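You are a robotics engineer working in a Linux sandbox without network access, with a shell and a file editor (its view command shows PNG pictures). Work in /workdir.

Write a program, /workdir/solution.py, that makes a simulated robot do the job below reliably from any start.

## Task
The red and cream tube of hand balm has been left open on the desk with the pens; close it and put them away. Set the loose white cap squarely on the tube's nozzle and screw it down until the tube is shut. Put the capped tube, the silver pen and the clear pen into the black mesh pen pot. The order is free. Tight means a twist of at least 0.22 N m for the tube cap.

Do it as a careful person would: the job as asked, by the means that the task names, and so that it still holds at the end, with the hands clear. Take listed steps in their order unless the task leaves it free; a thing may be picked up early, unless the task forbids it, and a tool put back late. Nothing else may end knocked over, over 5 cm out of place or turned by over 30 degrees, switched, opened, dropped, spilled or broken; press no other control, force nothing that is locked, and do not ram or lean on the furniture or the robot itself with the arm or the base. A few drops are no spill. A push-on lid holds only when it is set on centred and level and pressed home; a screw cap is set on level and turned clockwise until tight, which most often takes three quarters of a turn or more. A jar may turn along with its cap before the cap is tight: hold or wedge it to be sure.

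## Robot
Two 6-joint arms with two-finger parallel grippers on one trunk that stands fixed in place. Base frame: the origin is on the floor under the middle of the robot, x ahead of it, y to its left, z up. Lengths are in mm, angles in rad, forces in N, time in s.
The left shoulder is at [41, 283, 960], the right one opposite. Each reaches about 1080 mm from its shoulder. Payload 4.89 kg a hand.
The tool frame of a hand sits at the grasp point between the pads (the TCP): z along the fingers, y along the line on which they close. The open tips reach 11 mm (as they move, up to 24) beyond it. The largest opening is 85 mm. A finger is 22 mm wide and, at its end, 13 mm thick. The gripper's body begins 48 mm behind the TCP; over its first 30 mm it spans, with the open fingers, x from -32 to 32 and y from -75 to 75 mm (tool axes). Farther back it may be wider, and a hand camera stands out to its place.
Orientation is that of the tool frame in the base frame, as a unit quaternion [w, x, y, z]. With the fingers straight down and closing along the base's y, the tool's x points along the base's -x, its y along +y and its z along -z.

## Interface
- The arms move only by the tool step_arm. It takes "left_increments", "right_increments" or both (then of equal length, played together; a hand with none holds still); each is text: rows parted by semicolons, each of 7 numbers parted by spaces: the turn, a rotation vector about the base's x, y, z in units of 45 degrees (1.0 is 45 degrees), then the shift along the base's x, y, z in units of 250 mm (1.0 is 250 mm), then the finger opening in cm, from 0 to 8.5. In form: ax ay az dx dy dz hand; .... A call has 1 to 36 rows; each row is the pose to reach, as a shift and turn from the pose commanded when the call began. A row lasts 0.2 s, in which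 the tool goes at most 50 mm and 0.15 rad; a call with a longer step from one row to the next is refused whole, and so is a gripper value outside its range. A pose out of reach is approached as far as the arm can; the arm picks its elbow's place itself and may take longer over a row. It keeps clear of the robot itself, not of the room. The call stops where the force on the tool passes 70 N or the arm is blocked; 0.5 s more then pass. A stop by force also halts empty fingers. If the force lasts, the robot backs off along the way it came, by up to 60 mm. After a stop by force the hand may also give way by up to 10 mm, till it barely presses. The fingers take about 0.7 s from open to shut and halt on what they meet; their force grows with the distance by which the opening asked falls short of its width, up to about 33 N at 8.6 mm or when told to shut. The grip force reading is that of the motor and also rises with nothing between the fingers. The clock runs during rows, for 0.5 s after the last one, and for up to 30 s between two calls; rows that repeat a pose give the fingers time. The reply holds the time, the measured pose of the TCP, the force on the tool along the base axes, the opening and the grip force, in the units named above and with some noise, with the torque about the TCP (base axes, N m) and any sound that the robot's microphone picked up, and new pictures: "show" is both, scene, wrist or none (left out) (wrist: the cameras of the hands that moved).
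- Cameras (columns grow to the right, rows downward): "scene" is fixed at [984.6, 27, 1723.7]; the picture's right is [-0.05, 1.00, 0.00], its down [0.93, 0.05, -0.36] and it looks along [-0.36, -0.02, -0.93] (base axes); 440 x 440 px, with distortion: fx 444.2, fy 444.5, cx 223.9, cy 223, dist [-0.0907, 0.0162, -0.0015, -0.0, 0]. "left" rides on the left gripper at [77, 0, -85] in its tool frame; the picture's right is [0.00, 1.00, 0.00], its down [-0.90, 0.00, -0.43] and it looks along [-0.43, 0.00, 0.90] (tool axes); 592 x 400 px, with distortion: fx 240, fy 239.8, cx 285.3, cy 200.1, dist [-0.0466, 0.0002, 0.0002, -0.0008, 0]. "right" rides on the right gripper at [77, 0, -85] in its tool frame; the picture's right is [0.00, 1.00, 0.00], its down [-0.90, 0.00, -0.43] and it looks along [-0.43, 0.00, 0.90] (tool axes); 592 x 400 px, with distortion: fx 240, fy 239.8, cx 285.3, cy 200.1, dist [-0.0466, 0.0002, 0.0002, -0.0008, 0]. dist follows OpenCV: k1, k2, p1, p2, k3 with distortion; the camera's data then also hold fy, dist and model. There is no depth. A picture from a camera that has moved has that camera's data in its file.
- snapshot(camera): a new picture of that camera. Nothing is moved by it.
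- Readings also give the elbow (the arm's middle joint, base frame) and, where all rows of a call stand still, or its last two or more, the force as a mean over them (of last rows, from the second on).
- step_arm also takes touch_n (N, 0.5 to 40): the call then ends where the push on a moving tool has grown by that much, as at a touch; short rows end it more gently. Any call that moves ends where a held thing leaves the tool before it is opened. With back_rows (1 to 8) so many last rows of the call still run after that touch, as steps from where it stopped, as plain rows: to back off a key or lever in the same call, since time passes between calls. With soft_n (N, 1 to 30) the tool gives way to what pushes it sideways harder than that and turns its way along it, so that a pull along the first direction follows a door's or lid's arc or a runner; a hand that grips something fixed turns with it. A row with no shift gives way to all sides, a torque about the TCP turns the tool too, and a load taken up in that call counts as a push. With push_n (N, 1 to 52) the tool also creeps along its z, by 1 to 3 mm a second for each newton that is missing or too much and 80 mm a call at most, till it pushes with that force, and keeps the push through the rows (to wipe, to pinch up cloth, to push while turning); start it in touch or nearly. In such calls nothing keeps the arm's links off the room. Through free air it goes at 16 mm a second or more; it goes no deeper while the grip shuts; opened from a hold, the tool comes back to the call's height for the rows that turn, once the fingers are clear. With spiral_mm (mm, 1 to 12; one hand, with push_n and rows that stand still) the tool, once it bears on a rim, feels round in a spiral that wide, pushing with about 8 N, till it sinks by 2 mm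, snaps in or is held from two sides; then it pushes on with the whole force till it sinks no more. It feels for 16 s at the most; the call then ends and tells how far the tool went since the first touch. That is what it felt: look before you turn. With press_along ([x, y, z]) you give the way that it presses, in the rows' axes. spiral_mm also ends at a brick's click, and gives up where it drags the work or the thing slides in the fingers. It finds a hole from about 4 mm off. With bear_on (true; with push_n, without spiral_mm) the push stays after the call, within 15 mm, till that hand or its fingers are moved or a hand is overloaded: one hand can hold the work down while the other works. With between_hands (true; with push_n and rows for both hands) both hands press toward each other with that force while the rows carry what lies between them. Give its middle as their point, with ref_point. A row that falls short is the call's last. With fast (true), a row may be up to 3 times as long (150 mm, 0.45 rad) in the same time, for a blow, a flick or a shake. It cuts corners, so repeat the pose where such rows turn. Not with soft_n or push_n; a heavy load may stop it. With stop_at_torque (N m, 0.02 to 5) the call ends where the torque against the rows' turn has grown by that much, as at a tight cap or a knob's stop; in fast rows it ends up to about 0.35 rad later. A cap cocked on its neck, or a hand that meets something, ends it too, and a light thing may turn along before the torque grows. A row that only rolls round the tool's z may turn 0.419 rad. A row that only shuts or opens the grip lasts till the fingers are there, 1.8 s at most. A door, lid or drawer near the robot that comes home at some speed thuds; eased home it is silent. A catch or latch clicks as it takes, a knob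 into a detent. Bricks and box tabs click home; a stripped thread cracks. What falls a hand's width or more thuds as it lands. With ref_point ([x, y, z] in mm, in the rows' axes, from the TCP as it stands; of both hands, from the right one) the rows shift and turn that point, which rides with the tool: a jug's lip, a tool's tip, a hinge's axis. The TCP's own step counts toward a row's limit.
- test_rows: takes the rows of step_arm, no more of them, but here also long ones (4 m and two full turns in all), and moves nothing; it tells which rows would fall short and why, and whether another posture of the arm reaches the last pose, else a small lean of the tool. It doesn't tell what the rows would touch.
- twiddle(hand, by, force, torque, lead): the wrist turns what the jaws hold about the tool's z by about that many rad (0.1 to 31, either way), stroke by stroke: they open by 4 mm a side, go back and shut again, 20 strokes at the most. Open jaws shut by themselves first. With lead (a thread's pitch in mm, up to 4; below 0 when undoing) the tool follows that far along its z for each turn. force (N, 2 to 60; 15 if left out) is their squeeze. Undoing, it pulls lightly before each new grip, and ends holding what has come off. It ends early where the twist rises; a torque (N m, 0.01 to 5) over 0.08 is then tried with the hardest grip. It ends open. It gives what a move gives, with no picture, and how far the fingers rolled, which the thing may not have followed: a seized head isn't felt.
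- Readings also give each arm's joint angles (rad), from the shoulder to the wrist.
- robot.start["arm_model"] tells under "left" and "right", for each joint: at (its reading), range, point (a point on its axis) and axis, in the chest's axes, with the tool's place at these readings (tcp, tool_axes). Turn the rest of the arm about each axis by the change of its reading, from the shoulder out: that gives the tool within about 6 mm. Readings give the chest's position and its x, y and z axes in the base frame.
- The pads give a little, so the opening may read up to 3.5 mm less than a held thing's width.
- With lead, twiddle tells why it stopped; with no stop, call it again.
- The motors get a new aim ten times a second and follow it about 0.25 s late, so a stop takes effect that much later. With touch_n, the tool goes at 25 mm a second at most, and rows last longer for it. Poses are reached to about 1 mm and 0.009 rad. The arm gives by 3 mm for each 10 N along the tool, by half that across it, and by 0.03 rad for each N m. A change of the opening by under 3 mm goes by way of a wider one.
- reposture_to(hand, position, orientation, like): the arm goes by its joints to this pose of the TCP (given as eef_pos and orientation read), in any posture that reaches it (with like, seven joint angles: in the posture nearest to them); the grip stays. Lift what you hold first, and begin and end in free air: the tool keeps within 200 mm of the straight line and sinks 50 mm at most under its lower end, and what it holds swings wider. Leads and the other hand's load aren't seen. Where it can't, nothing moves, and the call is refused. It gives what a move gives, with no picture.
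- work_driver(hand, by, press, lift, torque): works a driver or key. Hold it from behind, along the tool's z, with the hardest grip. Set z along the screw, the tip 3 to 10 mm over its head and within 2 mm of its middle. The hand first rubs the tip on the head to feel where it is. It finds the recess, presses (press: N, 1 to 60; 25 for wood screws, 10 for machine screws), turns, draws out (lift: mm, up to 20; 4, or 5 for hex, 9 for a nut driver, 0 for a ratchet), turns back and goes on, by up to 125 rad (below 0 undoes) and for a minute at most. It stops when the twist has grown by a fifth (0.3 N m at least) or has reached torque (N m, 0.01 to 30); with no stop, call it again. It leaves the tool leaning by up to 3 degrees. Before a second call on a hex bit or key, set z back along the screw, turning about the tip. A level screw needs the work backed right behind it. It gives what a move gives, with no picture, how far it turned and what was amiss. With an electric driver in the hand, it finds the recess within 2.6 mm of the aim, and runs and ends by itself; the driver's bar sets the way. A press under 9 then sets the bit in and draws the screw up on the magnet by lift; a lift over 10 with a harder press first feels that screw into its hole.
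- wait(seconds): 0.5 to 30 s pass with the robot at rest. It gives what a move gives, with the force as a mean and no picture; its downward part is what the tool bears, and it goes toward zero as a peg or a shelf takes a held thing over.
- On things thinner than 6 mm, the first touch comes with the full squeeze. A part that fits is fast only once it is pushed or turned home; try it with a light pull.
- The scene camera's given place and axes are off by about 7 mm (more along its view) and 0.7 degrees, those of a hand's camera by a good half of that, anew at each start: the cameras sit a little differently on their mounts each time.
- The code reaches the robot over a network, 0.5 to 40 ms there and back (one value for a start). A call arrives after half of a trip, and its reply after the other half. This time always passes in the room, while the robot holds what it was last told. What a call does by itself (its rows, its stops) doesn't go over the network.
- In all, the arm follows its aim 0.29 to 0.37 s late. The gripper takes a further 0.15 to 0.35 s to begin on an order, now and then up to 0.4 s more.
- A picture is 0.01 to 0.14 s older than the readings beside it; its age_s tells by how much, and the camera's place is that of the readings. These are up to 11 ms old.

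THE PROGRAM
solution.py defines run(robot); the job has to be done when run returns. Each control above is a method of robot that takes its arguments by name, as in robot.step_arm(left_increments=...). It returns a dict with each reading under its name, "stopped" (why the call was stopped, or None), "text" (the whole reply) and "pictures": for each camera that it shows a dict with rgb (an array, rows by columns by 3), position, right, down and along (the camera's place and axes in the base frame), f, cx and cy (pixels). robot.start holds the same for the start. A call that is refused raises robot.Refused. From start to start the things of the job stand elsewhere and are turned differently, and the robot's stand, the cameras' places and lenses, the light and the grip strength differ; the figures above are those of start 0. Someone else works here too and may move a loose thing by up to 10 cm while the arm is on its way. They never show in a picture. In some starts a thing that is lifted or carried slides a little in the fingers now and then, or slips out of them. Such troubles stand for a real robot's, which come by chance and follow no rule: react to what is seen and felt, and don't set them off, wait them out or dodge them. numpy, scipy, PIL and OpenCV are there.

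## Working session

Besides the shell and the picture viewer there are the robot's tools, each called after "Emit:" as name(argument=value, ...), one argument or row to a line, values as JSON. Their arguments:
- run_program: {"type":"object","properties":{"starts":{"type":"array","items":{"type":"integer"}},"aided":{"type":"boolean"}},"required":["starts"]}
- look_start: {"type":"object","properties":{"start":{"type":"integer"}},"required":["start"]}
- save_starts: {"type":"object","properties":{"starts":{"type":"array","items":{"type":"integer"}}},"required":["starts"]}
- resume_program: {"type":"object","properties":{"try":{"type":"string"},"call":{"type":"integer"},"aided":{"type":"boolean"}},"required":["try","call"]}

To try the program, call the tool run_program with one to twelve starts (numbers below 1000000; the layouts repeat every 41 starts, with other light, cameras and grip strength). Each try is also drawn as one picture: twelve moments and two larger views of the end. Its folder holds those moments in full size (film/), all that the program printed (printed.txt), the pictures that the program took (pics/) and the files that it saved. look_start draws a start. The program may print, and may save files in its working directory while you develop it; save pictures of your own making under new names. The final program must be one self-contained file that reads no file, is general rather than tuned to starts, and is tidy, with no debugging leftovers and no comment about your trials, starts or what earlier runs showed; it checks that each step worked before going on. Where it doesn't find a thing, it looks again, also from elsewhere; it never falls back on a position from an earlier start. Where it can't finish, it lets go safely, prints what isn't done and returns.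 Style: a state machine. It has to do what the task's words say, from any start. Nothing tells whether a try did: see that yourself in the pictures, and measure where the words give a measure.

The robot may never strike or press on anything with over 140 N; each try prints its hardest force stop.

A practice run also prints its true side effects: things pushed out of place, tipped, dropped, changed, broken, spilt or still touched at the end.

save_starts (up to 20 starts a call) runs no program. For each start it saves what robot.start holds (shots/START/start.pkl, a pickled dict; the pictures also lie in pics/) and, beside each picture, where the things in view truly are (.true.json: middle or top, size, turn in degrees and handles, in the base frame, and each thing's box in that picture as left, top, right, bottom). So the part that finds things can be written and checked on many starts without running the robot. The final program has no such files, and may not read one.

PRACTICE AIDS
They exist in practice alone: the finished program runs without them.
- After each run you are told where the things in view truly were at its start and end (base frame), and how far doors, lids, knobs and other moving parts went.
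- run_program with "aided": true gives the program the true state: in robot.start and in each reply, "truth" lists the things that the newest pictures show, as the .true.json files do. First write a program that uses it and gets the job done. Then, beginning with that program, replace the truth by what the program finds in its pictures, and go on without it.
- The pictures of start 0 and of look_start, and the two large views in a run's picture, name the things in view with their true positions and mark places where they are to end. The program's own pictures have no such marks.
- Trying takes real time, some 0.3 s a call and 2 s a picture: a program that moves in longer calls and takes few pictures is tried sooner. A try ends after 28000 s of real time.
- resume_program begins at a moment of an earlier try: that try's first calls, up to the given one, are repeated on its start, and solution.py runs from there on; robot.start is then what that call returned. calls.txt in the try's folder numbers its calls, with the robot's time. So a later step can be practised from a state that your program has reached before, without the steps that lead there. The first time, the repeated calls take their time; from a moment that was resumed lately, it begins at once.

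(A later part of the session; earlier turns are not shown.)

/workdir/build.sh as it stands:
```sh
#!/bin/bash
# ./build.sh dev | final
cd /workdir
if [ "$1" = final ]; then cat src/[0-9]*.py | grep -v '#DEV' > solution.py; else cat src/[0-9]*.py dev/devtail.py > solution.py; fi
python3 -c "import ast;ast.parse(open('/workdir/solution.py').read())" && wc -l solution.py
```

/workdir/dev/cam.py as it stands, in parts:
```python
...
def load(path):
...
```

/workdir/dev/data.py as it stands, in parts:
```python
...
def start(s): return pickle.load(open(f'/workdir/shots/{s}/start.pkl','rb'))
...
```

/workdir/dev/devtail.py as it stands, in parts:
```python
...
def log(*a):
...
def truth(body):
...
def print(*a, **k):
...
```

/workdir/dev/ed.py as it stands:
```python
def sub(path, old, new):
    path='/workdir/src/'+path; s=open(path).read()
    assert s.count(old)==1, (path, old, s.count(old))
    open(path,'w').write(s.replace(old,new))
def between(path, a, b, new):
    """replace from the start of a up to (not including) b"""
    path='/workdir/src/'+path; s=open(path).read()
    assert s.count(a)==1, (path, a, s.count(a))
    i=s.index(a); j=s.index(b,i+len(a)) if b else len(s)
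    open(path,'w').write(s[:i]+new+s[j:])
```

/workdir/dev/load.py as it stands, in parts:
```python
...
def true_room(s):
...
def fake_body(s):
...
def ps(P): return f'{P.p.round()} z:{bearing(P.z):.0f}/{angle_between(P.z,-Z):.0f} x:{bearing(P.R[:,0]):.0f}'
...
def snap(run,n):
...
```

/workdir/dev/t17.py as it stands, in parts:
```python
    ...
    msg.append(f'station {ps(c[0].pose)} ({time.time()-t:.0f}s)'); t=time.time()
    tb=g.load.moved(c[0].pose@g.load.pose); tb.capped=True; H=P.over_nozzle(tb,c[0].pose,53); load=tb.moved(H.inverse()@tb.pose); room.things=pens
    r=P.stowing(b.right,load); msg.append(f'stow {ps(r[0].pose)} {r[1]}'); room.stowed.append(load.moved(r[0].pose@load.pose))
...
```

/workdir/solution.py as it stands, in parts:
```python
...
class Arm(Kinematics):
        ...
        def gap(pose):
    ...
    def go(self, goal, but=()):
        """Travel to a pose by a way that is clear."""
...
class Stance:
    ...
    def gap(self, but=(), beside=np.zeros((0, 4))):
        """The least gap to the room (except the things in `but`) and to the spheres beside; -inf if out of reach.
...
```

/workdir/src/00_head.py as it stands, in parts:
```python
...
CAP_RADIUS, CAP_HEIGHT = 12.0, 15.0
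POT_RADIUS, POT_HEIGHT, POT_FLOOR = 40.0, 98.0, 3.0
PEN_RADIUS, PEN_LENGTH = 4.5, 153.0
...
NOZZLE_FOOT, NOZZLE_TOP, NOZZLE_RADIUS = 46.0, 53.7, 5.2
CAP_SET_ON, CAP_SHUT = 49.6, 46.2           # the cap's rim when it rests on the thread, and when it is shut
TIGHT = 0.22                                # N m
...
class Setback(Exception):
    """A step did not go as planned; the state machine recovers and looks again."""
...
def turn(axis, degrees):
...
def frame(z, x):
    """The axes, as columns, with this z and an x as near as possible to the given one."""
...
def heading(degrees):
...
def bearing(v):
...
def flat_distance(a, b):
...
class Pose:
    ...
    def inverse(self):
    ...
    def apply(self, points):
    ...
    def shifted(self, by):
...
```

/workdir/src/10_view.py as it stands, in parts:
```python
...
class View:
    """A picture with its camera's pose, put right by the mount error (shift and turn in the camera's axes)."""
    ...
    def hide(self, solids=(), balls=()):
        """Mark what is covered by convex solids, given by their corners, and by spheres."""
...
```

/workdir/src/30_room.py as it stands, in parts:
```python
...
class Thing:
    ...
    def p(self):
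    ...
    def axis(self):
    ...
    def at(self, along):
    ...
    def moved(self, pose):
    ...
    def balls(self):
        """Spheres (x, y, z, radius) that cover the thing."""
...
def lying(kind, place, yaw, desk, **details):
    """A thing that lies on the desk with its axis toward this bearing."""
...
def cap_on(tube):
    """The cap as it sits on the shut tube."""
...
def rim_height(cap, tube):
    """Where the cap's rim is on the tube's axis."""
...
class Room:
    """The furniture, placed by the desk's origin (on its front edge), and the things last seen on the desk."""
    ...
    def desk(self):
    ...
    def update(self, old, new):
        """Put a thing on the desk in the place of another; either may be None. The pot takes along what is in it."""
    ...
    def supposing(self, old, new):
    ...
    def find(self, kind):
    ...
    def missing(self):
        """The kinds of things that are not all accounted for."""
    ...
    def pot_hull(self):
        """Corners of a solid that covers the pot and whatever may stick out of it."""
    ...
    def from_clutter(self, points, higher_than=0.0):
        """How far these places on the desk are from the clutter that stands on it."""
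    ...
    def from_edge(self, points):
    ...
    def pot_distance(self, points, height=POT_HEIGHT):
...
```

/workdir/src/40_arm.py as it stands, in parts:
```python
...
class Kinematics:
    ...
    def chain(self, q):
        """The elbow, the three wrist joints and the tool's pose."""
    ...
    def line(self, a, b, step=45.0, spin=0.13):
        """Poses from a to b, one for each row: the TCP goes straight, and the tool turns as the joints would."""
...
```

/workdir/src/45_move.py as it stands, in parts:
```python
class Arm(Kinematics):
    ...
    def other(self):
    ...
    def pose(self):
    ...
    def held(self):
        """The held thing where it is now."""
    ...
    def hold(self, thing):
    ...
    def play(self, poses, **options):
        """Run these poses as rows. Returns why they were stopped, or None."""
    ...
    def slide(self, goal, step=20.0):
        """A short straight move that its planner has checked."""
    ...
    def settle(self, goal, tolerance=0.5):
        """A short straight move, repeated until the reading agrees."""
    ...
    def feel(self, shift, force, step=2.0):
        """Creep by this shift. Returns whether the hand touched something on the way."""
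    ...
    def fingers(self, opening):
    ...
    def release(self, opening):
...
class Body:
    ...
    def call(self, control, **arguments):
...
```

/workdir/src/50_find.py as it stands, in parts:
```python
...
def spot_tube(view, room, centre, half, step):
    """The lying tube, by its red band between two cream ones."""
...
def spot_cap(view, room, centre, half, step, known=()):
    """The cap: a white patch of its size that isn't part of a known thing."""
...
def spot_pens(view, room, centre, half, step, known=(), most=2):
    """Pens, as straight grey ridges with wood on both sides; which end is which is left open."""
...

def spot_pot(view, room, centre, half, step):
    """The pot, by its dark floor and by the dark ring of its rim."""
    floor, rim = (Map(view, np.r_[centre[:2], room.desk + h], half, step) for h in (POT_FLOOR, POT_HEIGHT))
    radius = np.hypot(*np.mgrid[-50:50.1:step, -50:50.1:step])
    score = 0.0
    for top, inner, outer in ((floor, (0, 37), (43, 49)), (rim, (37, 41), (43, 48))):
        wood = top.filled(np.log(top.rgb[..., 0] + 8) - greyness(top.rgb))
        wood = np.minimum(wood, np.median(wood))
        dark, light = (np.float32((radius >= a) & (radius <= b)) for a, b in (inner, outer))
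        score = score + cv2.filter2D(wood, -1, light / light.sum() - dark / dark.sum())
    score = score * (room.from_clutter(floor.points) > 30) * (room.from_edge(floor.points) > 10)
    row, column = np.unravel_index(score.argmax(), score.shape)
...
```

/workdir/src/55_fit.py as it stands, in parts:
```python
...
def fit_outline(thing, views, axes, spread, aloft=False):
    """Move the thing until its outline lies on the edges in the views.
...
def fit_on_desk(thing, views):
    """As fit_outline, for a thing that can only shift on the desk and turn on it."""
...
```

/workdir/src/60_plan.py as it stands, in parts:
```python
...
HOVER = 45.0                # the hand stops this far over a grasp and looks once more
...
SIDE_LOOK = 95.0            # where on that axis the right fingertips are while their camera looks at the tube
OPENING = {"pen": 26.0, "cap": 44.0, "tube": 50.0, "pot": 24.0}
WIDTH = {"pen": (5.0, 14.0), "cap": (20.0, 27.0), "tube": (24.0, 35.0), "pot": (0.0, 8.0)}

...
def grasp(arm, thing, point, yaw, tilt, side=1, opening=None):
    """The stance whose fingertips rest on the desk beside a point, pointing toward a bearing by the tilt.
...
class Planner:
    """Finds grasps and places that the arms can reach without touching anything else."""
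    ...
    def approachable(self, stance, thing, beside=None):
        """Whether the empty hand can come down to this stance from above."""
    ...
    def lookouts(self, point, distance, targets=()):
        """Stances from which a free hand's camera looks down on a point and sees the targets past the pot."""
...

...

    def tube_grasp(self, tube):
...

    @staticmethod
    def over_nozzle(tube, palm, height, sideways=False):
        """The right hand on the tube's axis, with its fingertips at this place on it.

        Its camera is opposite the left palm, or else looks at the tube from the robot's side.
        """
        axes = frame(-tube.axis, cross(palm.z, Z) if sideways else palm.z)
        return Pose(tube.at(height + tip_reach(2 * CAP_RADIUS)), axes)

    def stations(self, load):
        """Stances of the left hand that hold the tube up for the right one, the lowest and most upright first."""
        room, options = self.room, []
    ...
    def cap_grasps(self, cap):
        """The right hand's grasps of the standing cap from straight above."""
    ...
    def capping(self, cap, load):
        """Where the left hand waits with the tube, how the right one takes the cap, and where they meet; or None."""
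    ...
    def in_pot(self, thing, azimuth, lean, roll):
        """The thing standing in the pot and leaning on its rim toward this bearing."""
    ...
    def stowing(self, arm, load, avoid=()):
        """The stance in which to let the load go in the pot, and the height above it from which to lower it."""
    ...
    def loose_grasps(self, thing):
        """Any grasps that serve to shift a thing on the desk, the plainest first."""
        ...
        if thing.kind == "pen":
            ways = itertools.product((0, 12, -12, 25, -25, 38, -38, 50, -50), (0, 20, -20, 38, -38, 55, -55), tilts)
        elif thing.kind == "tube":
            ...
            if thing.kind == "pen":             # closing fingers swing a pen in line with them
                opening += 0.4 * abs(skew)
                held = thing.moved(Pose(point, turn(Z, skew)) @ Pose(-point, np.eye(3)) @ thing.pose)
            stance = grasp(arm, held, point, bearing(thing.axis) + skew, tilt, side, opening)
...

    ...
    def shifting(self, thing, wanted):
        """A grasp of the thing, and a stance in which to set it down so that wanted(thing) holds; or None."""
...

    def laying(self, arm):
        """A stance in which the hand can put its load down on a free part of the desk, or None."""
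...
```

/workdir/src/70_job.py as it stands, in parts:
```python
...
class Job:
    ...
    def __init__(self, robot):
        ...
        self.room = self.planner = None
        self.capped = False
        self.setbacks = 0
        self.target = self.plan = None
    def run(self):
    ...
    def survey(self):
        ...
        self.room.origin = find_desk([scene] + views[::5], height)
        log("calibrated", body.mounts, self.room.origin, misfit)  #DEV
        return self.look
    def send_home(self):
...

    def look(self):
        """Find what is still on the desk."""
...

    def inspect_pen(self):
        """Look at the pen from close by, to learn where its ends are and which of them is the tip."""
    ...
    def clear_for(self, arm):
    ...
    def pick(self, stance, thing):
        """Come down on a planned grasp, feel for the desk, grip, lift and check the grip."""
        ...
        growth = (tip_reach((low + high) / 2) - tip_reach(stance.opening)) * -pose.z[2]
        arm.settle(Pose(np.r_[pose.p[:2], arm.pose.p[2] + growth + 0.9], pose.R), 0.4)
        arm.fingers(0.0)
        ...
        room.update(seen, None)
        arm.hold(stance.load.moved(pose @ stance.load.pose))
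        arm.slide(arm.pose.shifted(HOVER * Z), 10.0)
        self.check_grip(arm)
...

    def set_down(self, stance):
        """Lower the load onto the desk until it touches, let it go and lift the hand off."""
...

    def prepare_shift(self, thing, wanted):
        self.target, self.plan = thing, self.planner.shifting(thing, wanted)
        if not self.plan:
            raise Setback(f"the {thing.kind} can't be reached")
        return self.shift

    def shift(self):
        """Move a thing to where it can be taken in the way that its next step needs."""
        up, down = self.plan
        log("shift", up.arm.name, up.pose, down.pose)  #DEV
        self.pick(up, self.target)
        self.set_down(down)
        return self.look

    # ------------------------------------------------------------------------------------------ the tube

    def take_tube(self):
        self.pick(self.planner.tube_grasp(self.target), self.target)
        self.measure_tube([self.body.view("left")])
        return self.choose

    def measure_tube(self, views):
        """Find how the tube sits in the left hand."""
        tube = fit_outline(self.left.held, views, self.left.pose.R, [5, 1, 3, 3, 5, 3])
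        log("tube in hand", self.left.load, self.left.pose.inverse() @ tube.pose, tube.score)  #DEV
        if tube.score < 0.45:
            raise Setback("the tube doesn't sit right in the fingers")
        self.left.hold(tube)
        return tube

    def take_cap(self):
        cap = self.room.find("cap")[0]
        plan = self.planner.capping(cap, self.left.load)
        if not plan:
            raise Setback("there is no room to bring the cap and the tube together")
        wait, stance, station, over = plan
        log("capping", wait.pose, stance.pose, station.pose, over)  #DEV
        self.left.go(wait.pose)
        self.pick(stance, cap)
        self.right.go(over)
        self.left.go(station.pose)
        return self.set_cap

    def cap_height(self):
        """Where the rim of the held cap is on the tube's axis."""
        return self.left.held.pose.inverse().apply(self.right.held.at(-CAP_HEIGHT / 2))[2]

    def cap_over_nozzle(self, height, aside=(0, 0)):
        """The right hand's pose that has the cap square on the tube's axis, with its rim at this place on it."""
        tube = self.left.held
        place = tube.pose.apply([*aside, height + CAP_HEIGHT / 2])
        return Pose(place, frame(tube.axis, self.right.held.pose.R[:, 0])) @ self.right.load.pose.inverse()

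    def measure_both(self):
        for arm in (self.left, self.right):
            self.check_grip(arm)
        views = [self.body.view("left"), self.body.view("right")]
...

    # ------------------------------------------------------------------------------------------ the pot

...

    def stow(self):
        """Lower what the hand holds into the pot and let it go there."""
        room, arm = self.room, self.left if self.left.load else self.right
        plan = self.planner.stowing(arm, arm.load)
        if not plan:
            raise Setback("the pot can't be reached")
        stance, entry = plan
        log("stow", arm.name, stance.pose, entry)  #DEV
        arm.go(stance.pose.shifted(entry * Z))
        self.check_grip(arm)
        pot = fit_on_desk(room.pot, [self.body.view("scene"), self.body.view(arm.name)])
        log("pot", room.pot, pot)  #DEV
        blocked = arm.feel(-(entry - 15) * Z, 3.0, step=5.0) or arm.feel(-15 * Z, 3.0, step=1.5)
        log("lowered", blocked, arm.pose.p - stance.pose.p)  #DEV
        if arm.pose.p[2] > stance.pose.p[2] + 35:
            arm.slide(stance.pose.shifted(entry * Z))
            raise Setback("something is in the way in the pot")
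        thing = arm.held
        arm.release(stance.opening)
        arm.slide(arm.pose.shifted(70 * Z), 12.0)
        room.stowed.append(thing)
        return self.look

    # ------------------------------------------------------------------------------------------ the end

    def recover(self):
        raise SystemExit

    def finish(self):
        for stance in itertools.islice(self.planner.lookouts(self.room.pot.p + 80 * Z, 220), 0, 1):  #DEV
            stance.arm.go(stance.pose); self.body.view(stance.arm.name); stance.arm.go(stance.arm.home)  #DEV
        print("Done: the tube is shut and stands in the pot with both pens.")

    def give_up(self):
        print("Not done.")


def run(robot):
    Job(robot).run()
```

```bash
cd /workdir/dev; python3 - <<'EOF'
from ed import *
between('70_job.py','    def look(self):','    def inspect_pen','''    def overviews(self):
        """Pictures of the desk, each with the square it covers: the scene camera's, then the hands' from all over."""
        room = self.room
        yield self.body.view("scene"), room.origin + [200, 80, 0], 460
        for x, y in ((120, -230), (290, -100), (120, 0), (290, 120), (120, 210), (170, 380)):
            place = room.origin + [x, y, 0]
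            for stance in itertools.islice(self.planner.lookouts(place, 340), 1):
                self.clear_for(stance.arm)
                stance.arm.go(stance.pose)
                yield self.body.view(stance.arm.name), place, 220

    def look(self):
        """Find the pot and what is still on the desk."""
        room, pot = self.room, None
        self.send_home()
        room.things = []
        for view, centre, half in self.overviews():
            pot = pot or self.find_pot(view, centre, half)
            if pot:
                view.hide([room.pot_hull()])
            room.things += spot_things(view, room, centre, half)
            if pot and not room.missing():
                break
        log("seen", room.pot, *room.things, room.missing())  #DEV
        if not pot:
            raise Setback("the pot is not to be seen")
        return self.choose

    def find_pot(self, view, centre, half):
        pot = spot_pot(view, self.room, centre, half, 2.5)
        pot = pot and fit_on_desk(pot, [view])
        if not pot or pot.score < 0.35:
            return None
        self.room.update(self.room.pot, pot)
        return pot

    def choose(self):
        """Decide on the next step from what is on the desk."""
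        room, planner = self.room, self.planner
        caps, tubes, pens = room.find("cap"), room.find("tube"), room.find("pen")
        if tubes and (caps or tubes[0].capped):
            if caps and not planner.cap_grasps(caps[0]):
                return self.prepare_shift(caps[0], planner.cap_grasps)
            self.target = tubes[0]
            return self.take_tube if planner.tube_in_reach(self.target) else self.prepare_shift(self.target, planner.tube_in_reach)
        if pens:
            self.target = min(pens, key=lambda pen: pen.p[0])
            return self.inspect_pen
        return self.finish

''')
sub('50_find.py','''def spot_pot(view''','''def spot_things(view, room, centre, half):
    """The loose things in a picture that the room doesn't list yet."""
    found = []
    tube = not room.find("tube") and spot_tube(view, room, centre, half, 2.5)
    if tube:
        tube = fit_on_desk(tube, [view])
        found.append(replace(tube, capped=fit_outline(cap_on(tube), [view], np.eye(3), [1, 1, 1, 0, 0, 0]).score > 0.55))
    known = room.things + found
    if not any(thing.kind == "cap" or thing.capped for thing in known + room.stowed):
        cap = spot_cap(view, room, centre, half, 2.0, known)
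        found += [fit_on_desk(cap, [view])] if cap else []
    return found + spot_pens(view, room, centre, half, 2.5, room.things + found, 2 - len(room.find("pen")))


def spot_pot(view''')
sub('60_plan.py','''    @staticmethod
    def over_nozzle''','''    def tube_in_reach(self, tube):
        return self.approachable(self.tube_grasp(tube), tube)

    @staticmethod
    def over_nozzle''')
sub('60_plan.py','''                opening += 0.4 * abs(skew)
''','''                opening += 22 * abs(np.tan(np.radians(skew))) + 2 * PEN_RADIUS * (1 / np.cos(np.radians(skew)) - 1)
''')
sub('60_plan.py','(0, 12, -12, 25, -25, 38, -38, 50, -50)','(0, 12, -12, 25, -25, 38, -38, 50, -50, 60, -60)')
sub('70_job.py','''        arm.hold(stance.load.moved(pose @ stance.load.pose))
''','''        arm.rest = stance.load.moved(pose @ stance.load.pose)
        arm.hold(arm.rest)
''')
sub('70_job.py','''arm.pose.p[2] + growth + 0.9]''','''arm.pose.p[2] + growth + 0.6]''')
between('70_job.py','    def take_tube','    # ------------------------------------------------------------------------------------------ the pot','''    def take_tube(self):
        left = self.left
        self.pick(self.planner.tube_grasp(self.target), self.target)
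        if not left.load.capped:
            return self.take_cap
        self.plan = next(self.planner.stations(left.load))
        left.go(self.plan[0].pose)
        return self.meet

    def take_cap(self):
        cap = self.room.find("cap")[0]
        plan = self.planner.capping(cap, self.left.load)
        if not plan:
            raise Setback("there is no room to bring the cap and the tube together")
        wait, stance, *self.plan = plan
        log("capping", wait.pose, stance.pose, self.plan[0].pose, self.plan[1])  #DEV
        self.left.go(wait.pose)
        self.pick(stance, cap)
        return self.meet

    def meet(self):
        """Hold the tube up under the right hand, and measure from two sides how it sits in the fingers."""
        left, right, (station, over) = self.left, self.right, self.plan
        right.go(over)
        left.go(station.pose)
        right.slide(self.planner.over_nozzle(left.held, left.pose, SIDE_LOOK, sideways=True))
        side = self.body.view("right")
        side.hide(balls=right.held.balls() if right.load else ())
        self.measure_tube([self.body.view("left"), side])
        return self.set_cap if right.load else self.screw

    def measure_tube(self, views):
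        self.check_grip(self.left)
        tube = fit_outline(self.left.held, views, self.left.pose.R, [5, 1, 4, 2, 6, 2], aloft=True)
        log("tube in hand", self.left.load, self.left.pose.inverse() @ tube.pose, tube.score)  #DEV
        if tube.score < 0.4:
            raise Setback("the tube doesn't sit right in the fingers")
        self.left.hold(tube)

    def cap_over_nozzle(self, height, aside=(0, 0)):
        """The right hand's pose that has the cap square on the tube's axis, with its rim at this place on it."""
        tube, cap = self.left.held, self.right.load
        level = self.planner.over_nozzle(tube, self.left.pose, height) @ cap.pose
        return Pose(tube.pose.apply([*aside, height + CAP_HEIGHT / 2]), frame(tube.axis, level.R[:, 0])) @ cap.pose.inverse()

    def set_cap(self):
        """Set the cap on the nozzle. It is on when it is felt to rest on the thread, below the nozzle's top."""
        left, right = self.left, self.right
        right.slide(self.cap_over_nozzle(NOZZLE_TOP + 25))
        right.slide(self.cap_over_nozzle(NOZZLE_TOP + 10), 8.0)
        self.check_grip(right)
        cap = fit_outline(right.held, [self.body.view("left"), self.body.view("right")], right.pose.R,
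                          [4, 0.7, 4, 0.5, 1, 0], aloft=True)
        log("cap in hand", right.load, right.pose.inverse() @ cap.pose, cap.score)  #DEV
        if cap.score < 0.3:
            raise Setback("the cap doesn't sit right in the fingers")
        right.hold(cap)
        for aside in ((0, 0), (0, 2.2), (0, -2.2), (2.2, 0), (-2.2, 0), (0, 4), (0, -4)):
            right.settle(self.cap_over_nozzle(NOZZLE_TOP + 3, aside))
            log("pre", rim_height(right.held, left.held), truth(self.body))  #DEV
            touched = right.feel(-10 * left.held.axis, 3.0, step=0.8)
            log("set", touched, rim_height(right.held, left.held), truth(self.body), self.body.readings["right_wrist_force"])  #DEV
            if touched and rim_height(right.held, left.held) < (NOZZLE_TOP + CAP_SET_ON) / 2 + 0.3:
                return self.screw
            right.slide(right.pose.shifted(9 * left.held.axis))
        raise Setback("the cap would not go onto the nozzle")

    def screw(self):
        """Turn the cap until the wrist feels it tight, and see that it has gone all the way down."""
        left, right = self.left, self.right
        if not right.load:
            right.fingers(40.0)
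            right.slide(self.planner.over_nozzle(left.held, left.pose, CAP_SHUT + 25))
            right.slide(self.planner.over_nozzle(left.held, left.pose, CAP_SHUT + 3), 6.0)
        self.body.view("left")  #DEV
        right.load, right.grip, left.load.capped = None, 36.0, True
        for _ in range(3):
            stopped = self.body.call("twiddle", hand="right", by=6.5, force=15, torque=TIGHT + 0.08, lead=2.8)["stopped"]
            log("twiddle", stopped, self.body.readings.get("fingers rolled"), self.body.readings.get("strokes"), left.opening, truth(self.body))  #DEV
            if stopped:
                break
        if "torque" not in (stopped or ""):
            raise Setback("the cap did not get tight")
        views = [self.body.view("left"), self.body.view("right")]
        self.measure_tube(views)
        cap = fit_outline(cap_on(left.held), views, left.held.pose.R, [1.5, 1.5, 4, 0.5, 0.5, 0], aloft=True)
        log("shut", rim_height(cap, left.held), cap.score, left.held.pose.inverse().apply(cap.p))  #DEV
        return self.hand_over

    def hand_over(self):
        """The right hand takes the tube by the top of its cap, and the left one lets go."""
        left, right = self.left, self.right
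        right.settle(self.planner.over_nozzle(left.held, left.pose, CAP_SHUT + 5))
        right.fingers(0.0)
        right.hold(left.held)
        self.check_grip(right)
        tube = lying("tube", left.held.p, 0, self.room.desk, capped=True)
        right.rest = tube.moved(Pose(tube.p + 26 * Z, turn(Y, -30) @ tube.pose.R))
        left.release(OPENING["tube"])
        left.slide(left.pose.shifted(-45 * left.pose.z))
        left.go(left.home)
        return self.stow

''')
between('70_job.py','    def stow(self):','def run(robot)','''    def stow(self):
        """Lower what the hand holds into the pot and let it go there."""
        room, arm, blocked = self.room, self.left if self.left.load else self.right, []
        for _ in range(4):
            plan = self.planner.stowing(arm, arm.load, blocked)
            if not plan:
                raise Setback("the pot can't be reached")
            stance, entry = plan
            log("stow", arm.name, stance.pose, entry)  #DEV
            arm.go(stance.pose.shifted(entry * Z), room.stowed)
            self.check_grip(arm)
            if self.pot_has_moved(arm):
                continue
            if not arm.feel(-(entry - 15) * Z, 3.0, step=5.0):
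                arm.feel(-15 * Z, 3.0, step=1.5)
            log("lowered", arm.pose.p - stance.pose.p)  #DEV
            if arm.pose.p[2] < stance.pose.p[2] + 35:
                room.stowed.append(arm.held)
                arm.release(stance.opening)
                arm.slide(arm.pose.shifted(70 * Z), 12.0)
                return self.look
            blocked.append(arm.held.axis * [1, 1, 0])
            arm.slide(stance.pose.shifted(entry * Z))
        raise Setback("something is in the way in the pot")

    def pot_has_moved(self, arm):
        room, views = self.room, [self.body.view("scene"), self.body.view(arm.name)]
        pot = fit_on_desk(room.pot, views)
        log("pot", room.pot, pot)  #DEV
        if pot.score > 0.4 and flat_distance(pot.p, room.pot.p) < 4:
            return False
        if not any(self.find_pot(view, room.pot.p, 180) for view in views):
            raise Setback("the pot is no longer where it was")
        return True

    # ------------------------------------------------------------------------------------------ the end

    def recover(self):
        """Back the hands off, put down what they still hold, and look again."""
        if not self.surveyed:
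            return self.survey
        self.back_off()
        for arm in (self.right, self.left):
            stance = arm.load and self.planner.laying(arm)
            if stance:
                self.set_down(stance)
            if not arm.load:
                arm.go(arm.home)
        if self.left.load or self.right.load:
            raise Setback("there is no place to put things down")
        return self.look

    def back_off(self):
        """Open the hands that hold nothing, and lift the hands off whatever they are at."""
        for arm in (self.right, self.left):
            if arm.load and not self.holds(arm):
                arm.load = None
            if not arm.load:
                arm.fingers(max(arm.grip, min(arm.opening + 14, 85), 24))
            if arm.stance().gap(beside=arm.other.stance().balls()) < arm.MARGIN:
                ways = [arm.stance().shifted(way) for way in (HOVER * Z, 110 * Z, -HOVER * arm.pose.z)]
                best = max(ways, key=lambda way: min(way.gap(beside=arm.other.stance().balls()), arm.MARGIN))
                arm.play(arm.line(arm.pose, best.pose, 10.0), touch_n=15)

    def finish(self):
        self.send_home()
        for stance in itertools.islice(self.planner.lookouts(self.room.pot.p + 80 * Z, 220), 0, 1):  #DEV
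            stance.arm.go(stance.pose); self.body.view(stance.arm.name); stance.arm.go(stance.arm.home)  #DEV
        self.report()

    def give_up(self):
        self.report()

    def report(self):
        kinds = [thing.kind for thing in self.room.stowed] if self.room else []
        undone = ["the tube is not known to be shut and in the pot"] * ("tube" not in kinds)
        undone += [f"only {kinds.count('pen')} of the 2 pens went into the pot"] * (kinds.count("pen") < 2)
        print("Not done: " + "; ".join(undone) + "." if undone else "Done: the shut tube and both pens are in the pot.")


''')
sub('70_job.py','''        self.capped = False
''','''        self.surveyed = False
''')
sub('70_job.py','''        log("calibrated"''','''        self.surveyed = True
        log("calibrated"''')
between('70_job.py','''    @staticmethod
    def check_grip''','    def set_down','''    @staticmethod
    def holds(arm):
        by_its_cap = arm.load.capped and arm.load.axis[2] < -0.8
        low, high = WIDTH["cap" if by_its_cap else arm.load.kind]
        return low < arm.opening < high

    def check_grip(self, arm):
        if not self.holds(arm):
            raise Setback(f"the {arm.load.kind} has slipped out")

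''')
EOF
cat > t22.py <<'EOF'
from load import *
R='013_start0'
for n in (29,50,116,140,164,191):
    d=snap(R,n); o,pot,things,stowed=d['state']['room']; room=Room(o); room.stowed=stowed; v=d['view']; c=o+[200,80,0]
    room.pot=fit_on_desk(spot_pot(v,room,c,460,2.5),[v]); v.hide([room.pot_hull()])
    t=time.time(); f=spot_things(v,room,c,460); print(n,[(x.kind,x.p.round(),round(x.score,2),x.capped) for x in f],time.time()-t)
    if f and f[0].kind=='tube': print(fit_outline(cap_on(f[0]), [v], np.eye(3), [1, 1, 1, 0, 0, 0]).score)
for s in range(30):
    R=true_room(s); v=View(start(s)['pictures']['scene']); tb=fit_on_desk(spot_tube(v,R,R.things[0].p,100,2.5),[v]); print(round(tb.score,2),round(fit_outline(cap_on(tb), [v], np.eye(3), [1, 1, 1, 0, 0, 0]).score,2),end=' | ')
EOF
python3 t22.py; sed -i 's/H=P.over_nozzle(tb,c\[0\].pose,53)/H=P.over_nozzle(tb,c[0].pose,51)/' t17.py; python3 t17.py 25 1 16
```

```text
29 [('tube', array([799., 142., 759.]), 0.87, False), ('cap', array([770., 230., 760.]), 0.82, False), ('pen', array([931.,  54., 757.]), 0.44, False), ('pen', array([835.,  30., 757.]), 0.43, False)] 2.3907413482666016
0.23703245515063773
50 [('tube', array([799., 142., 759.]), 0.87, False), ('cap', array([729., 178., 760.]), 0.79, False), ('pen', array([931.,  54., 757.]), 0.44, False), ('pen', array([835.,  30., 757.]), 0.43, False)] 2.373734712600708
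0.2475512568995809
116 [('pen', array([835.,  30., 757.]), 0.43, False), ('pen', array([935.,  50., 757.]), 0.43, False)] 1.6010348796844482
140 [('pen', array([931.,  54., 757.]), 0.44, False), ('pen', array([829.,  24., 757.]), 0.43, False)] 1.4919452667236328
164 [('pen', array([935.,  50., 757.]), 0.43, False)] 1.3533084392547607
191 [] 1.2807605266571045
0.88 0.29 | 0.82 0.26 | 0.8 0.19 | 0.81 0.27 | 0.88 0.47 | 0.77 0.46 | 0.92 0.37 | 0.88 0.18 | 0.88 0.29 | 0.92 0.27 | 0.86 0.19 | 0.89 0.35 | 0.88 0.37 | 0.76 0.46 | 0.82 0.31 | 0.87 0.34 | 0.88 0.29 | 0.9 0.77 | 0.87 0.43 | 0.91 0.2 | 0.86 0.25 | 0.86 0.24 | 0.86 0.34 | 0.82 0.24 | 0.86 0.21 | 0.9 0.46 | 0.91 0.3 | 0.91 0.17 | 0.92 0.32 | 0.84 0.21 | 25: tube True cap left -> [ 75. 125.] wait [-23.   191.65] cap [825.  75.] station [890. 100. 838.] z:-98/75 x:-98 (2s) stow [893. -89. 879.] z:20/12 x:-160 104.0 look left 22 NO SHIFT 
    look left 8 shift left 112mm 25deg take left tilt 26 stow [928. -69. 892.] z:-2/54 x:-175 lean 20 112.0 (4s)
1: tube True cap left -> [100. 225.] wait [-63.   191.65] cap [750. 175.] station [790. 150. 858.] z:-107/90 x:-107 (1s) stow [770. -38. 879.] z:20/12 x:-160 104.0 
    look right 10 shift right 88mm 4deg take right tilt 18 stow [804. -26. 878.] z:20/61 x:-160 lean 20 112.0 (4s) 
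    look left 10 take left tilt 26 stow [779.  -2. 891.] z:15/59 x:-144 lean 80 112.0 (1s)
16: tube False cap left -> [ 75. 175.] wait [-23.   141.65] cap [825.  75.] station [890. 100. 838.] z:-98/75 x:-98 (1s) stow [ 873. -112.  879.] z:20/12 x:-160 104.0 
    look right 8 shift right 206mm 15deg take right tilt 26 stow [ 907. -100.  881.] z:20/53 x:-160 lean 20 112.0 (12s) 
    look left 8 take left tilt 26 stow [882. -76. 891.] z:15/59 x:-144 lean 80 112.0 (1s)
```

```bash
cd /workdir/dev; python3 - <<'EOF'
from ed import *
between('50_find.py','def spot_things','def spot_pot','''def spot_things(view, room, centre, half):
    """The loose things in a picture that the room doesn't list yet."""
    found = []
    tube = not room.find("tube") and spot_tube(view, room, centre, half, 2.5)
    found += [fit_on_desk(tube, [view])] if tube else []
    cap = not room.find("cap") and spot_cap(view, room, centre, half, 2.0, room.things + found)
    found += [fit_on_desk(cap, [view])] if cap else []
    return found + spot_pens(view, room, centre, half, 2.5, room.things + found, 2 - len(room.find("pen")))


''')
sub('70_job.py','''            room.things += spot_things(view, room, centre, half)
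''','''            room.things += spot_things(view, room, centre, half)
            for tube in room.find("tube"):
                tube.capped = self.cap_is_on and not room.find("cap")
''')
sub('70_job.py','''        self.surveyed = False
''','''        self.surveyed = self.cap_is_on = False
        self.pot_shift = np.zeros(3)        # how far the robot itself has moved the pot
''')
sub('70_job.py','''        right.load, right.grip, left.load.capped = None, 36.0, True
''','''        right.load, right.grip = None, 36.0
        self.cap_is_on = left.load.capped = True
''')
between('70_job.py','    def prepare_shift','    def shift(self)','''    def prepare_shift(self, thing, wanted):
        """Plan to move the thing until it is as wanted, or else to move what keeps the hands away from it."""
        for self.target, test in itertools.chain([(thing, wanted)], self.planner.blockers(thing)):
            self.plan = self.planner.shifting(self.target, test)
            if self.plan:
                return self.shift
        self.plan = self.planner.nudging(thing, self.pot_shift)
        if not self.plan:
            raise Setback(f"the {thing.kind} can't be reached")
        return self.nudge_pot

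''')
sub('70_job.py','''    # ------------------------------------------------------------------------------------------ the tube
''','''    def nudge_pot(self):
        """Pinch the pot's rim and move the pot a little, out of the way of a grasp."""
        stance, shift = self.plan
        arm = stance.arm
        log("nudge", arm.name, stance.pose, shift)  #DEV
        self.clear_for(arm)
        arm.grip = stance.opening
        arm.go(stance.pose.shifted(HOVER * Z))
        if self.pot_has_moved(arm) or arm.feel(-HOVER * Z, 3.0, step=4.0):
            raise Setback("the fingers did not get over the pot's rim")
        arm.fingers(0.0)
        log("pinch", arm.opening)  #DEV
        arm.slide(arm.pose.shifted(3 * Z), 2.0)
        arm.slide(arm.pose.shifted(shift), 5.0)
        self.pot_shift += shift
        arm.feel(-4 * Z, 2.0, step=1.0)
        arm.fingers(stance.opening)
        arm.slide(arm.pose.shifted(HOVER * Z), 10.0)
        self.room.update(self.room.pot, self.room.pot.moved(self.room.pot.pose.shifted(shift)))
        return self.look

    # ------------------------------------------------------------------------------------------ the tube
''')
sub('60_plan.py','''    def laying(self, arm):''','''    def blockers(self, thing):
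        """The things without which this one could be grasped, each with a test of whether it is out of the way."""
        for other in [other for other in self.room.things if other is not thing]:
            if cdist(other.balls()[:, :2], thing.balls()[:, :2]).min() < 70:
                with self.room.supposing(other, None):
                    stance = next(self.loose_grasps(thing), None)
                if stance:
                    yield other, lambda _, stance=stance: self.approachable(stance, thing)

    def nudging(self, thing, shifted):
        """A pinch of the pot's rim, and a shift of the pot that frees the thing and keeps it near its place; or None."""
        room, pot = self.room, self.room.pot
        away = bearing(pot.p - thing.p)
        for swing in (0, 35, -35, 70, -70, 105, -105):
            shift = POT_PLAY * heading(away + swing) - shifted
            moved = pot.moved(pot.pose.shifted(shift))
            with room.supposing(pot, moved):
                if min(room.from_clutter(moved.p), room.from_edge(moved.p)) < POT_RADIUS + 8 \\
                        or any(room.pot_distance(other.balls()[:, :3]).min() < 15 for other in room.things) \\
                        or not any(self.loose_grasps(thing)):
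                    continue
            for tilt, side, arm, yaw in itertools.product((0, 15, 30), (1, -1), (self.left, self.right), range(0, 360, 20)):
                for rim in (heading(yaw + 90), heading(yaw - 90)):
                    stance = grasp(arm, pot, pot.at(POT_HEIGHT - 22) + (POT_RADIUS - 1) * rim, yaw, tilt, side)
                    if self.approachable(stance, pot) and arm.stance(stance.pose.shifted(shift)).gap([pot, *room.stowed]) > 8:
                        return stance, shift
        return None

    def laying(self, arm):''')
sub('60_plan.py','''OPENING = {''','''POT_PLAY = 36.0             # the pot is never moved farther than this from where it stood
OPENING = {''')
sub('60_plan.py',''', "pot": (0.0, 8.0)}''','}')
EOF
cat > t23.py <<'EOF'
from load import *
b=fake_body(16); P=Planner(b); room=b.room; tube,cap,*pens=room.things; t=time.time()
print(P.shifting(tube,P.tube_in_reach),time.time()-t)
for o,test in P.blockers(tube):
    r=P.shifting(o,test); print(o.p,ps(r[0].pose),ps(r[1].pose),time.time()-t)
b=fake_body(25); P=Planner(b); room=b.room; tube,cap,*pens=room.things; t=time.time(); room.things=pens
room.stowed=[P.in_pot(replace(tube,capped=True),-160,12,0)]
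for pen in pens:
    print(pen.p, next(P.loose_grasps(pen),None) is not None,time.time()-t)
r=P.nudging(pens[0],np.zeros(3)); print(room.pot.p,r[0].arm.name,ps(r[0].pose),r[1],time.time()-t)
EOF
python3 t23.py; cd ..; ./build.sh dev
```

```text
None 0.07999801635742188
[1022.   38.  757.] [1007.   37.  778.] z:5/40 x:5 [1010.   50.  778.] z:-0/40 x:-0 0.6270551681518555
[1043.  -40.  757.] False 3.1060006618499756
[1012.  131.  757.] True 3.3007757663726807
[916.  -81.  752.5] right [910. -42. 854.] z:0/15 x:0 [-34.26 -11.06   0.  ] 3.6843225955963135
1849 solution.py
```

Emit:
run_program(
  starts=[1,4,16,25],
  aided=true,
)

```text
start 1: the program ran to its end; ended at 1019 s after 319 calls; force stops 0; side effects: none; picture: runs/014_start1/film.png
truly, at the start (base frame, mm): hand balm tube middle [799.0, 93.0, 759.0], turned -1.0 degrees; pen pot middle [793.0, -30.0, 802.0], turned -168.0 degrees; silver pen middle [882.0, -87.0, 758.0], turned 109.0 degrees; clear pen middle [917.0, 131.0, 758.0], turned 89.0 degrees; tube cap middle [770.0, 180.0, 760.0], turned -90.0 degrees
truly, at the end (base frame, mm): hand balm tube middle [781.0, -36.0, 799.0], turned -76.0 degrees; pen pot middle [793.0, -30.0, 802.0], turned -168.0 degrees; silver pen middle [793.0, -38.0, 816.0], turned -117.0 degrees; clear pen middle [818.0, -41.0, 831.0], turned -20.0 degrees; cable clip middle [1072.0, 214.0, 905.0], turned -65.0 degrees; sticky note pad middle [996.0, 168.0, 757.0], turned -87.0 degrees; usb hub middle [1070.0, 261.0, 759.0], turned -93.0 degrees; jack adapter middle [1088.0, 127.0, 919.0], turned -40.0 degrees; hub lead middle [1035.0, 356.0, 758.0]; red video plug middle [946.0, 371.0, 760.0], turned 42.0 degrees; red video lead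 middle [1129.0, 194.0, 802.0]; silver usb plug middle [977.0, 406.0, 760.0], turned 42.0 degrees; usb adapter middle [1087.0, 54.0, 918.0], turned -98.0 degrees; black laptop charging plug middle [1011.0, 433.0, 760.0], turned 42.0 degrees; laptop second ctrl key middle [878.0, 419.0, 766.0], slid to -0.0 (shut 0.0, open 1.0); volume knob middle [1046.0, 27.0, 778.0], turned to 0.0 degrees (shut 0.0, open 270.0)
truly, parts that move: volume knob turns from 0 (shut) to 270 (open) degrees: 0 at the start, 0 to 0 on the way, 0 at the end; mic gain knob turns from 0 (shut) to 270 (open) degrees: 0 at the start, 0 to 0 on the way, 0 at the end; line gain knob turns from 0 (shut) to 270 (open) degrees: 0 at the start, 0 to 0 on the way, 0 at the end; monitor screen turns from 0 (shut) to 16 (open) degrees: -0 at the start, -0 to -0 on the way, -0 at the end; monitor dimmer button slides from 0 (shut) to 2 (open) mm: -0 at the start, -0 to -0 on the way, -0 at the end; monitor brighter button slides from 0 (shut) to 2 (open) mm: -0 at the start, -0 to -0 on the way, -0 at the end; bench side speaker power button slides from 0 (shut) to 2 (open) mm: -0 at the start, -0 to -0 on the way, -0 at the end; clear pen button slides from 0 (shut) to 4 (open) mm: -0 at the start, -0 to -0 on the way, -0 at the end
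Setback: the pen can't be reached
Setback: a pen is not where it was seen
Setback: the pen can't be reached
Setback: the pen can't be reached
Setback: the pen can't be reached
Setback: the pen can't be reached
Setback: the pen can't be reached
Setback: the pen can't be reached
Setback: the pen can't be reached
Setback: the pen can't be reached
Setback: the pen can't be reached
Setback: the pen can't be reached
Setback: the pen can't be reached
Setback: the pen can't be reached
Setback: the pen can't be reached
Done: the shut tube and both pens are in the pot.

start 4: the program ran to its end; ended at 624 s after 318 calls; force stops 0; side effects: none; picture: runs/014_start4/film.png
truly, at the start (base frame, mm): hand balm tube middle [849.0, 43.0, 759.0], turned -1.0 degrees; pen pot middle [921.0, -220.0, 802.0], turned 49.0 degrees; silver pen middle [927.0, -100.0, 758.0], turned 24.0 degrees; clear pen middle [969.0, 30.0, 758.0], turned -89.0 degrees
truly, at the end (base frame, mm): hand balm tube middle [907.0, -219.0, 799.0], turned -80.0 degrees; pen pot middle [921.0, -220.0, 802.0], turned 49.0 degrees; silver pen middle [939.0, -201.0, 825.0], turned 52.0 degrees; clear pen middle [969.0, 30.0, 758.0], turned -89.0 degrees; laptop second ctrl key middle [928.0, 369.0, 766.0], slid to -0.0 (shut 0.0, open 1.0); laptop fn key middle [906.0, 394.0, 766.0], slid to -0.0 (shut 0.0, open 1.0); laptop second alt key middle [887.0, 415.0, 766.0], slid to -0.0 (shut 0.0, open 1.0); laptop second shift key middle [937.0, 387.0, 766.0], slid to -0.0 (shut 0.0, open 1.0); laptop slash key middle [914.0, 413.0, 766.0], slid to -0.0 (shut 0.0, open 1.0); laptop full stop key middle [901.0, 427.0, 766.0], slid to -0.0 (shut 0.0, open 1.0); laptop enter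 key middle [954.0, 396.0, 766.0], slid to -0.0 (shut 0.0, open 1.0); red video plug middle [996.0, 321.0, 760.0], turned 42.0 degrees; laptop comma key middle [889.0, 441.0, 766.0], slid to -0.0 (shut 0.0, open 1.0); laptop quote key middle [934.0, 419.0, 766.0], slid to -0.0 (shut 0.0, open 1.0); laptop semicolon key middle [921.0, 433.0, 766.0], slid to -0.0 (shut 0.0, open 1.0); laptop letter m key middle [876.0, 455.0, 766.0], slid to -0.0 (shut 0.0, open 1.0)
truly, parts that move: volume knob turns from 0 (shut) to 270 (open) degrees: 0 at the start, 0 to 0 on the way, 0 at the end; mic gain knob turns from 0 (shut) to 270 (open) degrees: 0 at the start, 0 to 0 on the way, 0 at the end; monitor screen turns from 0 (shut) to 16 (open) degrees: -0 at the start, -0 to -0 on the way, -0 at the end; laptop second ctrl key slides from 0 (shut) to 1 (open) mm: -0 at the start, -0 to -0 on the way, -0 at the end; line gain knob turns from 0 (shut) to 270 (open) degrees: 0 at the start, 0 to 0 on the way, 0 at the end; laptop fn key slides from 0 (shut) to 1 (open) mm: -0 at the start, -0 to -0 on the way, -0 at the end; laptop second shift key slides from 0 (shut) to 1 (open) mm: -0 at the start, -0 to -0 on the way, -0 at the end; laptop second alt key slides from 0 (shut) to 1 (open) mm: -0 at the start, -0 to -0 on the way, -0 at the end
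Setback: the left hand was stopped: stopped in row 7 (left hand): the held thing left the tool; the commanded pose is now the measured one
Setback: the pen has slipped out
Setback: a pen is not where it was seen
Setback: a pen is not where it was seen
Setback: a pen is not where it was seen
Setback: a pen is not where it was seen
Setback: a pen is not where it was seen
Setback: a pen is not where it was seen
Setback: a pen is not where it was seen
Setback: a pen is not where it was seen
Setback: a pen is not where it was seen
Setback: a pen is not where it was seen
Setback: a pen is not where it was seen
Setback: a pen is not where it was seen
Setback: a pen is not where it was seen
Not done: only 1 of the 2 pens went into the pot.

start 16: the program ran to its end; ended at 955 s after 354 calls; force stops 0; side effects: none; picture: runs/014_start16/film.png
truly, at the start (base frame, mm): hand balm tube middle [899.0, 43.0, 759.0], turned -1.0 degrees; pen pot middle [896.0, -104.0, 802.0], turned 136.0 degrees; silver pen middle [1006.0, -140.0, 758.0], turned 90.0 degrees; clear pen middle [1022.0, 38.0, 758.0], turned -175.0 degrees
truly, at the end (base frame, mm): hand balm tube middle [888.0, -117.0, 798.0], turned -68.0 degrees; pen pot middle [897.0, -110.0, 802.0], turned 135.0 degrees; silver pen middle [919.0, -110.0, 823.0], turned -15.0 degrees; clear pen middle [919.0, -130.0, 831.0], turned -92.0 degrees; sticky note pad middle [1096.0, 118.0, 757.0], turned -87.0 degrees; cable clip middle [1172.0, 164.0, 905.0], turned -65.0 degrees; usb hub middle [1170.0, 211.0, 759.0], turned -93.0 degrees; red video plug middle [1046.0, 321.0, 760.0], turned 42.0 degrees; jack adapter middle [1188.0, 77.0, 919.0], turned -40.0 degrees; red video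 lead middle [1229.0, 144.0, 802.0]; hub lead middle [1135.0, 306.0, 758.0]; silver usb plug middle [1077.0, 356.0, 760.0], turned 42.0 degrees; volume knob middle [1146.0, -23.0, 778.0], turned to 0.0 degrees (shut 0.0, open 270.0); usb adapter middle [1187.0, 4.0, 918.0], turned -98.0 degrees; laptop second ctrl key middle [978.0, 369.0, 766.0], slid to -0.0 (shut 0.0, open 1.0); interface lead middle [1240.0, 37.0, 784.0]
truly, parts that move: volume knob turns from 0 (shut) to 270 (open) degrees: 0 at the start, 0 to 0 on the way, 0 at the end; mic gain knob turns from 0 (shut) to 270 (open) degrees: 0 at the start, 0 to 0 on the way, 0 at the end; monitor screen turns from 0 (shut) to 16 (open) degrees: -0 at the start, -0 to -0 on the way, -0 at the end; laptop second ctrl key slides from 0 (shut) to 1 (open) mm: -0 at the start, -0 to -0 on the way, -0 at the end; line gain knob turns from 0 (shut) to 270 (open) degrees: 0 at the start, 0 to 0 on the way, 0 at the end; laptop fn key slides from 0 (shut) to 1 (open) mm: -0 at the start, -0 to -0 on the way, -0 at the end; laptop second shift key slides from 0 (shut) to 1 (open) mm: -0 at the start, -0 to -0 on the way, -0 at the end; laptop second alt key slides from 0 (shut) to 1 (open) mm: -0 at the start, -0 to -0 on the way, -0 at the end
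Setback: the right hand was stopped: stopped in row 7 (right hand): the held thing left the tool; the commanded pose is now the measured one
Setback: a pen is not where it was seen
Setback: the pen can't be reached
Setback: the pen can't be reached
Setback: the pen can't be reached
Setback: the pen can't be reached
Setback: the pen can't be reached
Setback: the pen can't be reached
Setback: the pen can't be reached
Setback: the pen can't be reached
Setback: a pen is not where it was seen
Setback: a pen is not where it was seen
Setback: a pen is not where it was seen
Setback: the pen can't be reached
Setback: the pen can't be reached
Done: the shut tube and both pens are in the pot.

start 25: the program ran to its end; ended at 1125 s after 451 calls; force stops 0; side effects: pen pot was pushed out of place; picture: runs/014_start25/film.png
truly, at the start (base frame, mm): hand balm tube middle [899.0, 93.0, 759.0], turned -1.0 degrees; pen pot middle [916.0, -81.0, 802.0], turned -161.0 degrees; silver pen middle [1043.0, -40.0, 758.0], turned -142.0 degrees; clear pen middle [1012.0, 131.0, 758.0], turned -80.0 degrees
truly, at the end (base frame, mm): hand balm tube middle [868.0, -133.0, 799.0], turned -71.0 degrees; pen pot middle [886.0, -129.0, 802.0], turned -166.0 degrees; silver pen middle [911.0, -136.0, 824.0], turned -23.0 degrees; clear pen middle [889.0, -139.0, 821.0], turned -67.0 degrees; cable clip middle [1172.0, 214.0, 905.0], turned -65.0 degrees; sticky note pad middle [1096.0, 168.0, 757.0], turned -87.0 degrees; jack adapter middle [1188.0, 127.0, 919.0], turned -40.0 degrees; usb hub middle [1170.0, 261.0, 759.0], turned -93.0 degrees; red video lead middle [1229.0, 194.0, 802.0]; usb adapter middle [1187.0, 54.0, 918.0], turned -98.0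 degrees; volume knob middle [1146.0, 27.0, 778.0], turned to 0.0 degrees (shut 0.0, open 270.0); interface lead middle [1240.0, 87.0, 784.0]; hub lead middle [1135.0, 356.0, 758.0]; monitor middle [1250.0, 83.0, 1003.0], turned -88.0 degrees; mic gain knob middle [1145.0, -43.0, 780.0], turned to 0.0 degrees (shut 0.0, open 270.0); red audio lead middle [1303.0, 108.0, 790.0]
truly, parts that move: volume knob turns from 0 (shut) to 270 (open) degrees: 0 at the start, 0 to 0 on the way, 0 at the end; mic gain knob turns from 0 (shut) to 270 (open) degrees: 0 at the start, 0 to 0 on the way, 0 at the end; line gain knob turns from 0 (shut) to 270 (open) degrees: 0 at the start, 0 to 0 on the way, 0 at the end; monitor screen turns from 0 (shut) to 16 (open) degrees: -0 at the start, -0 to -0 on the way, -0 at the end; monitor dimmer button slides from 0 (shut) to 2 (open) mm: -0 at the start, -0 to -0 on the way, -0 at the end; mouse click button slides from 0 (shut) to 1 (open) mm: -0 at the start, -0 to -0 on the way, -0 at the end; laptop second ctrl key slides from 0 (shut) to 1 (open) mm: -0 at the start, -0 to -0 on the way, -0 at the end; laptop fn key slides from 0 (shut) to 1 (open) mm: -0 at the start, -0 to -0 on the way, -0 at the end
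Setback: the tube has slipped out
Setback: the tube has slipped out
Setback: the right hand has no clear way
Setback: the right hand has no clear way
Setback: the right hand has no clear way
Setback: the right hand has no clear way
Setback: a pen is not where it was seen
Setback: a pen is not where it was seen
Setback: a pen is not where it was seen
Setback: a pen is not where it was seen
Setback: a pen is not where it was seen
Setback: a pen is not where it was seen
Setback: a pen is not where it was seen
Setback: a pen is not where it was seen
Setback: a pen is not where it was seen
Done: the shut tube and both pens are in the pot.
```

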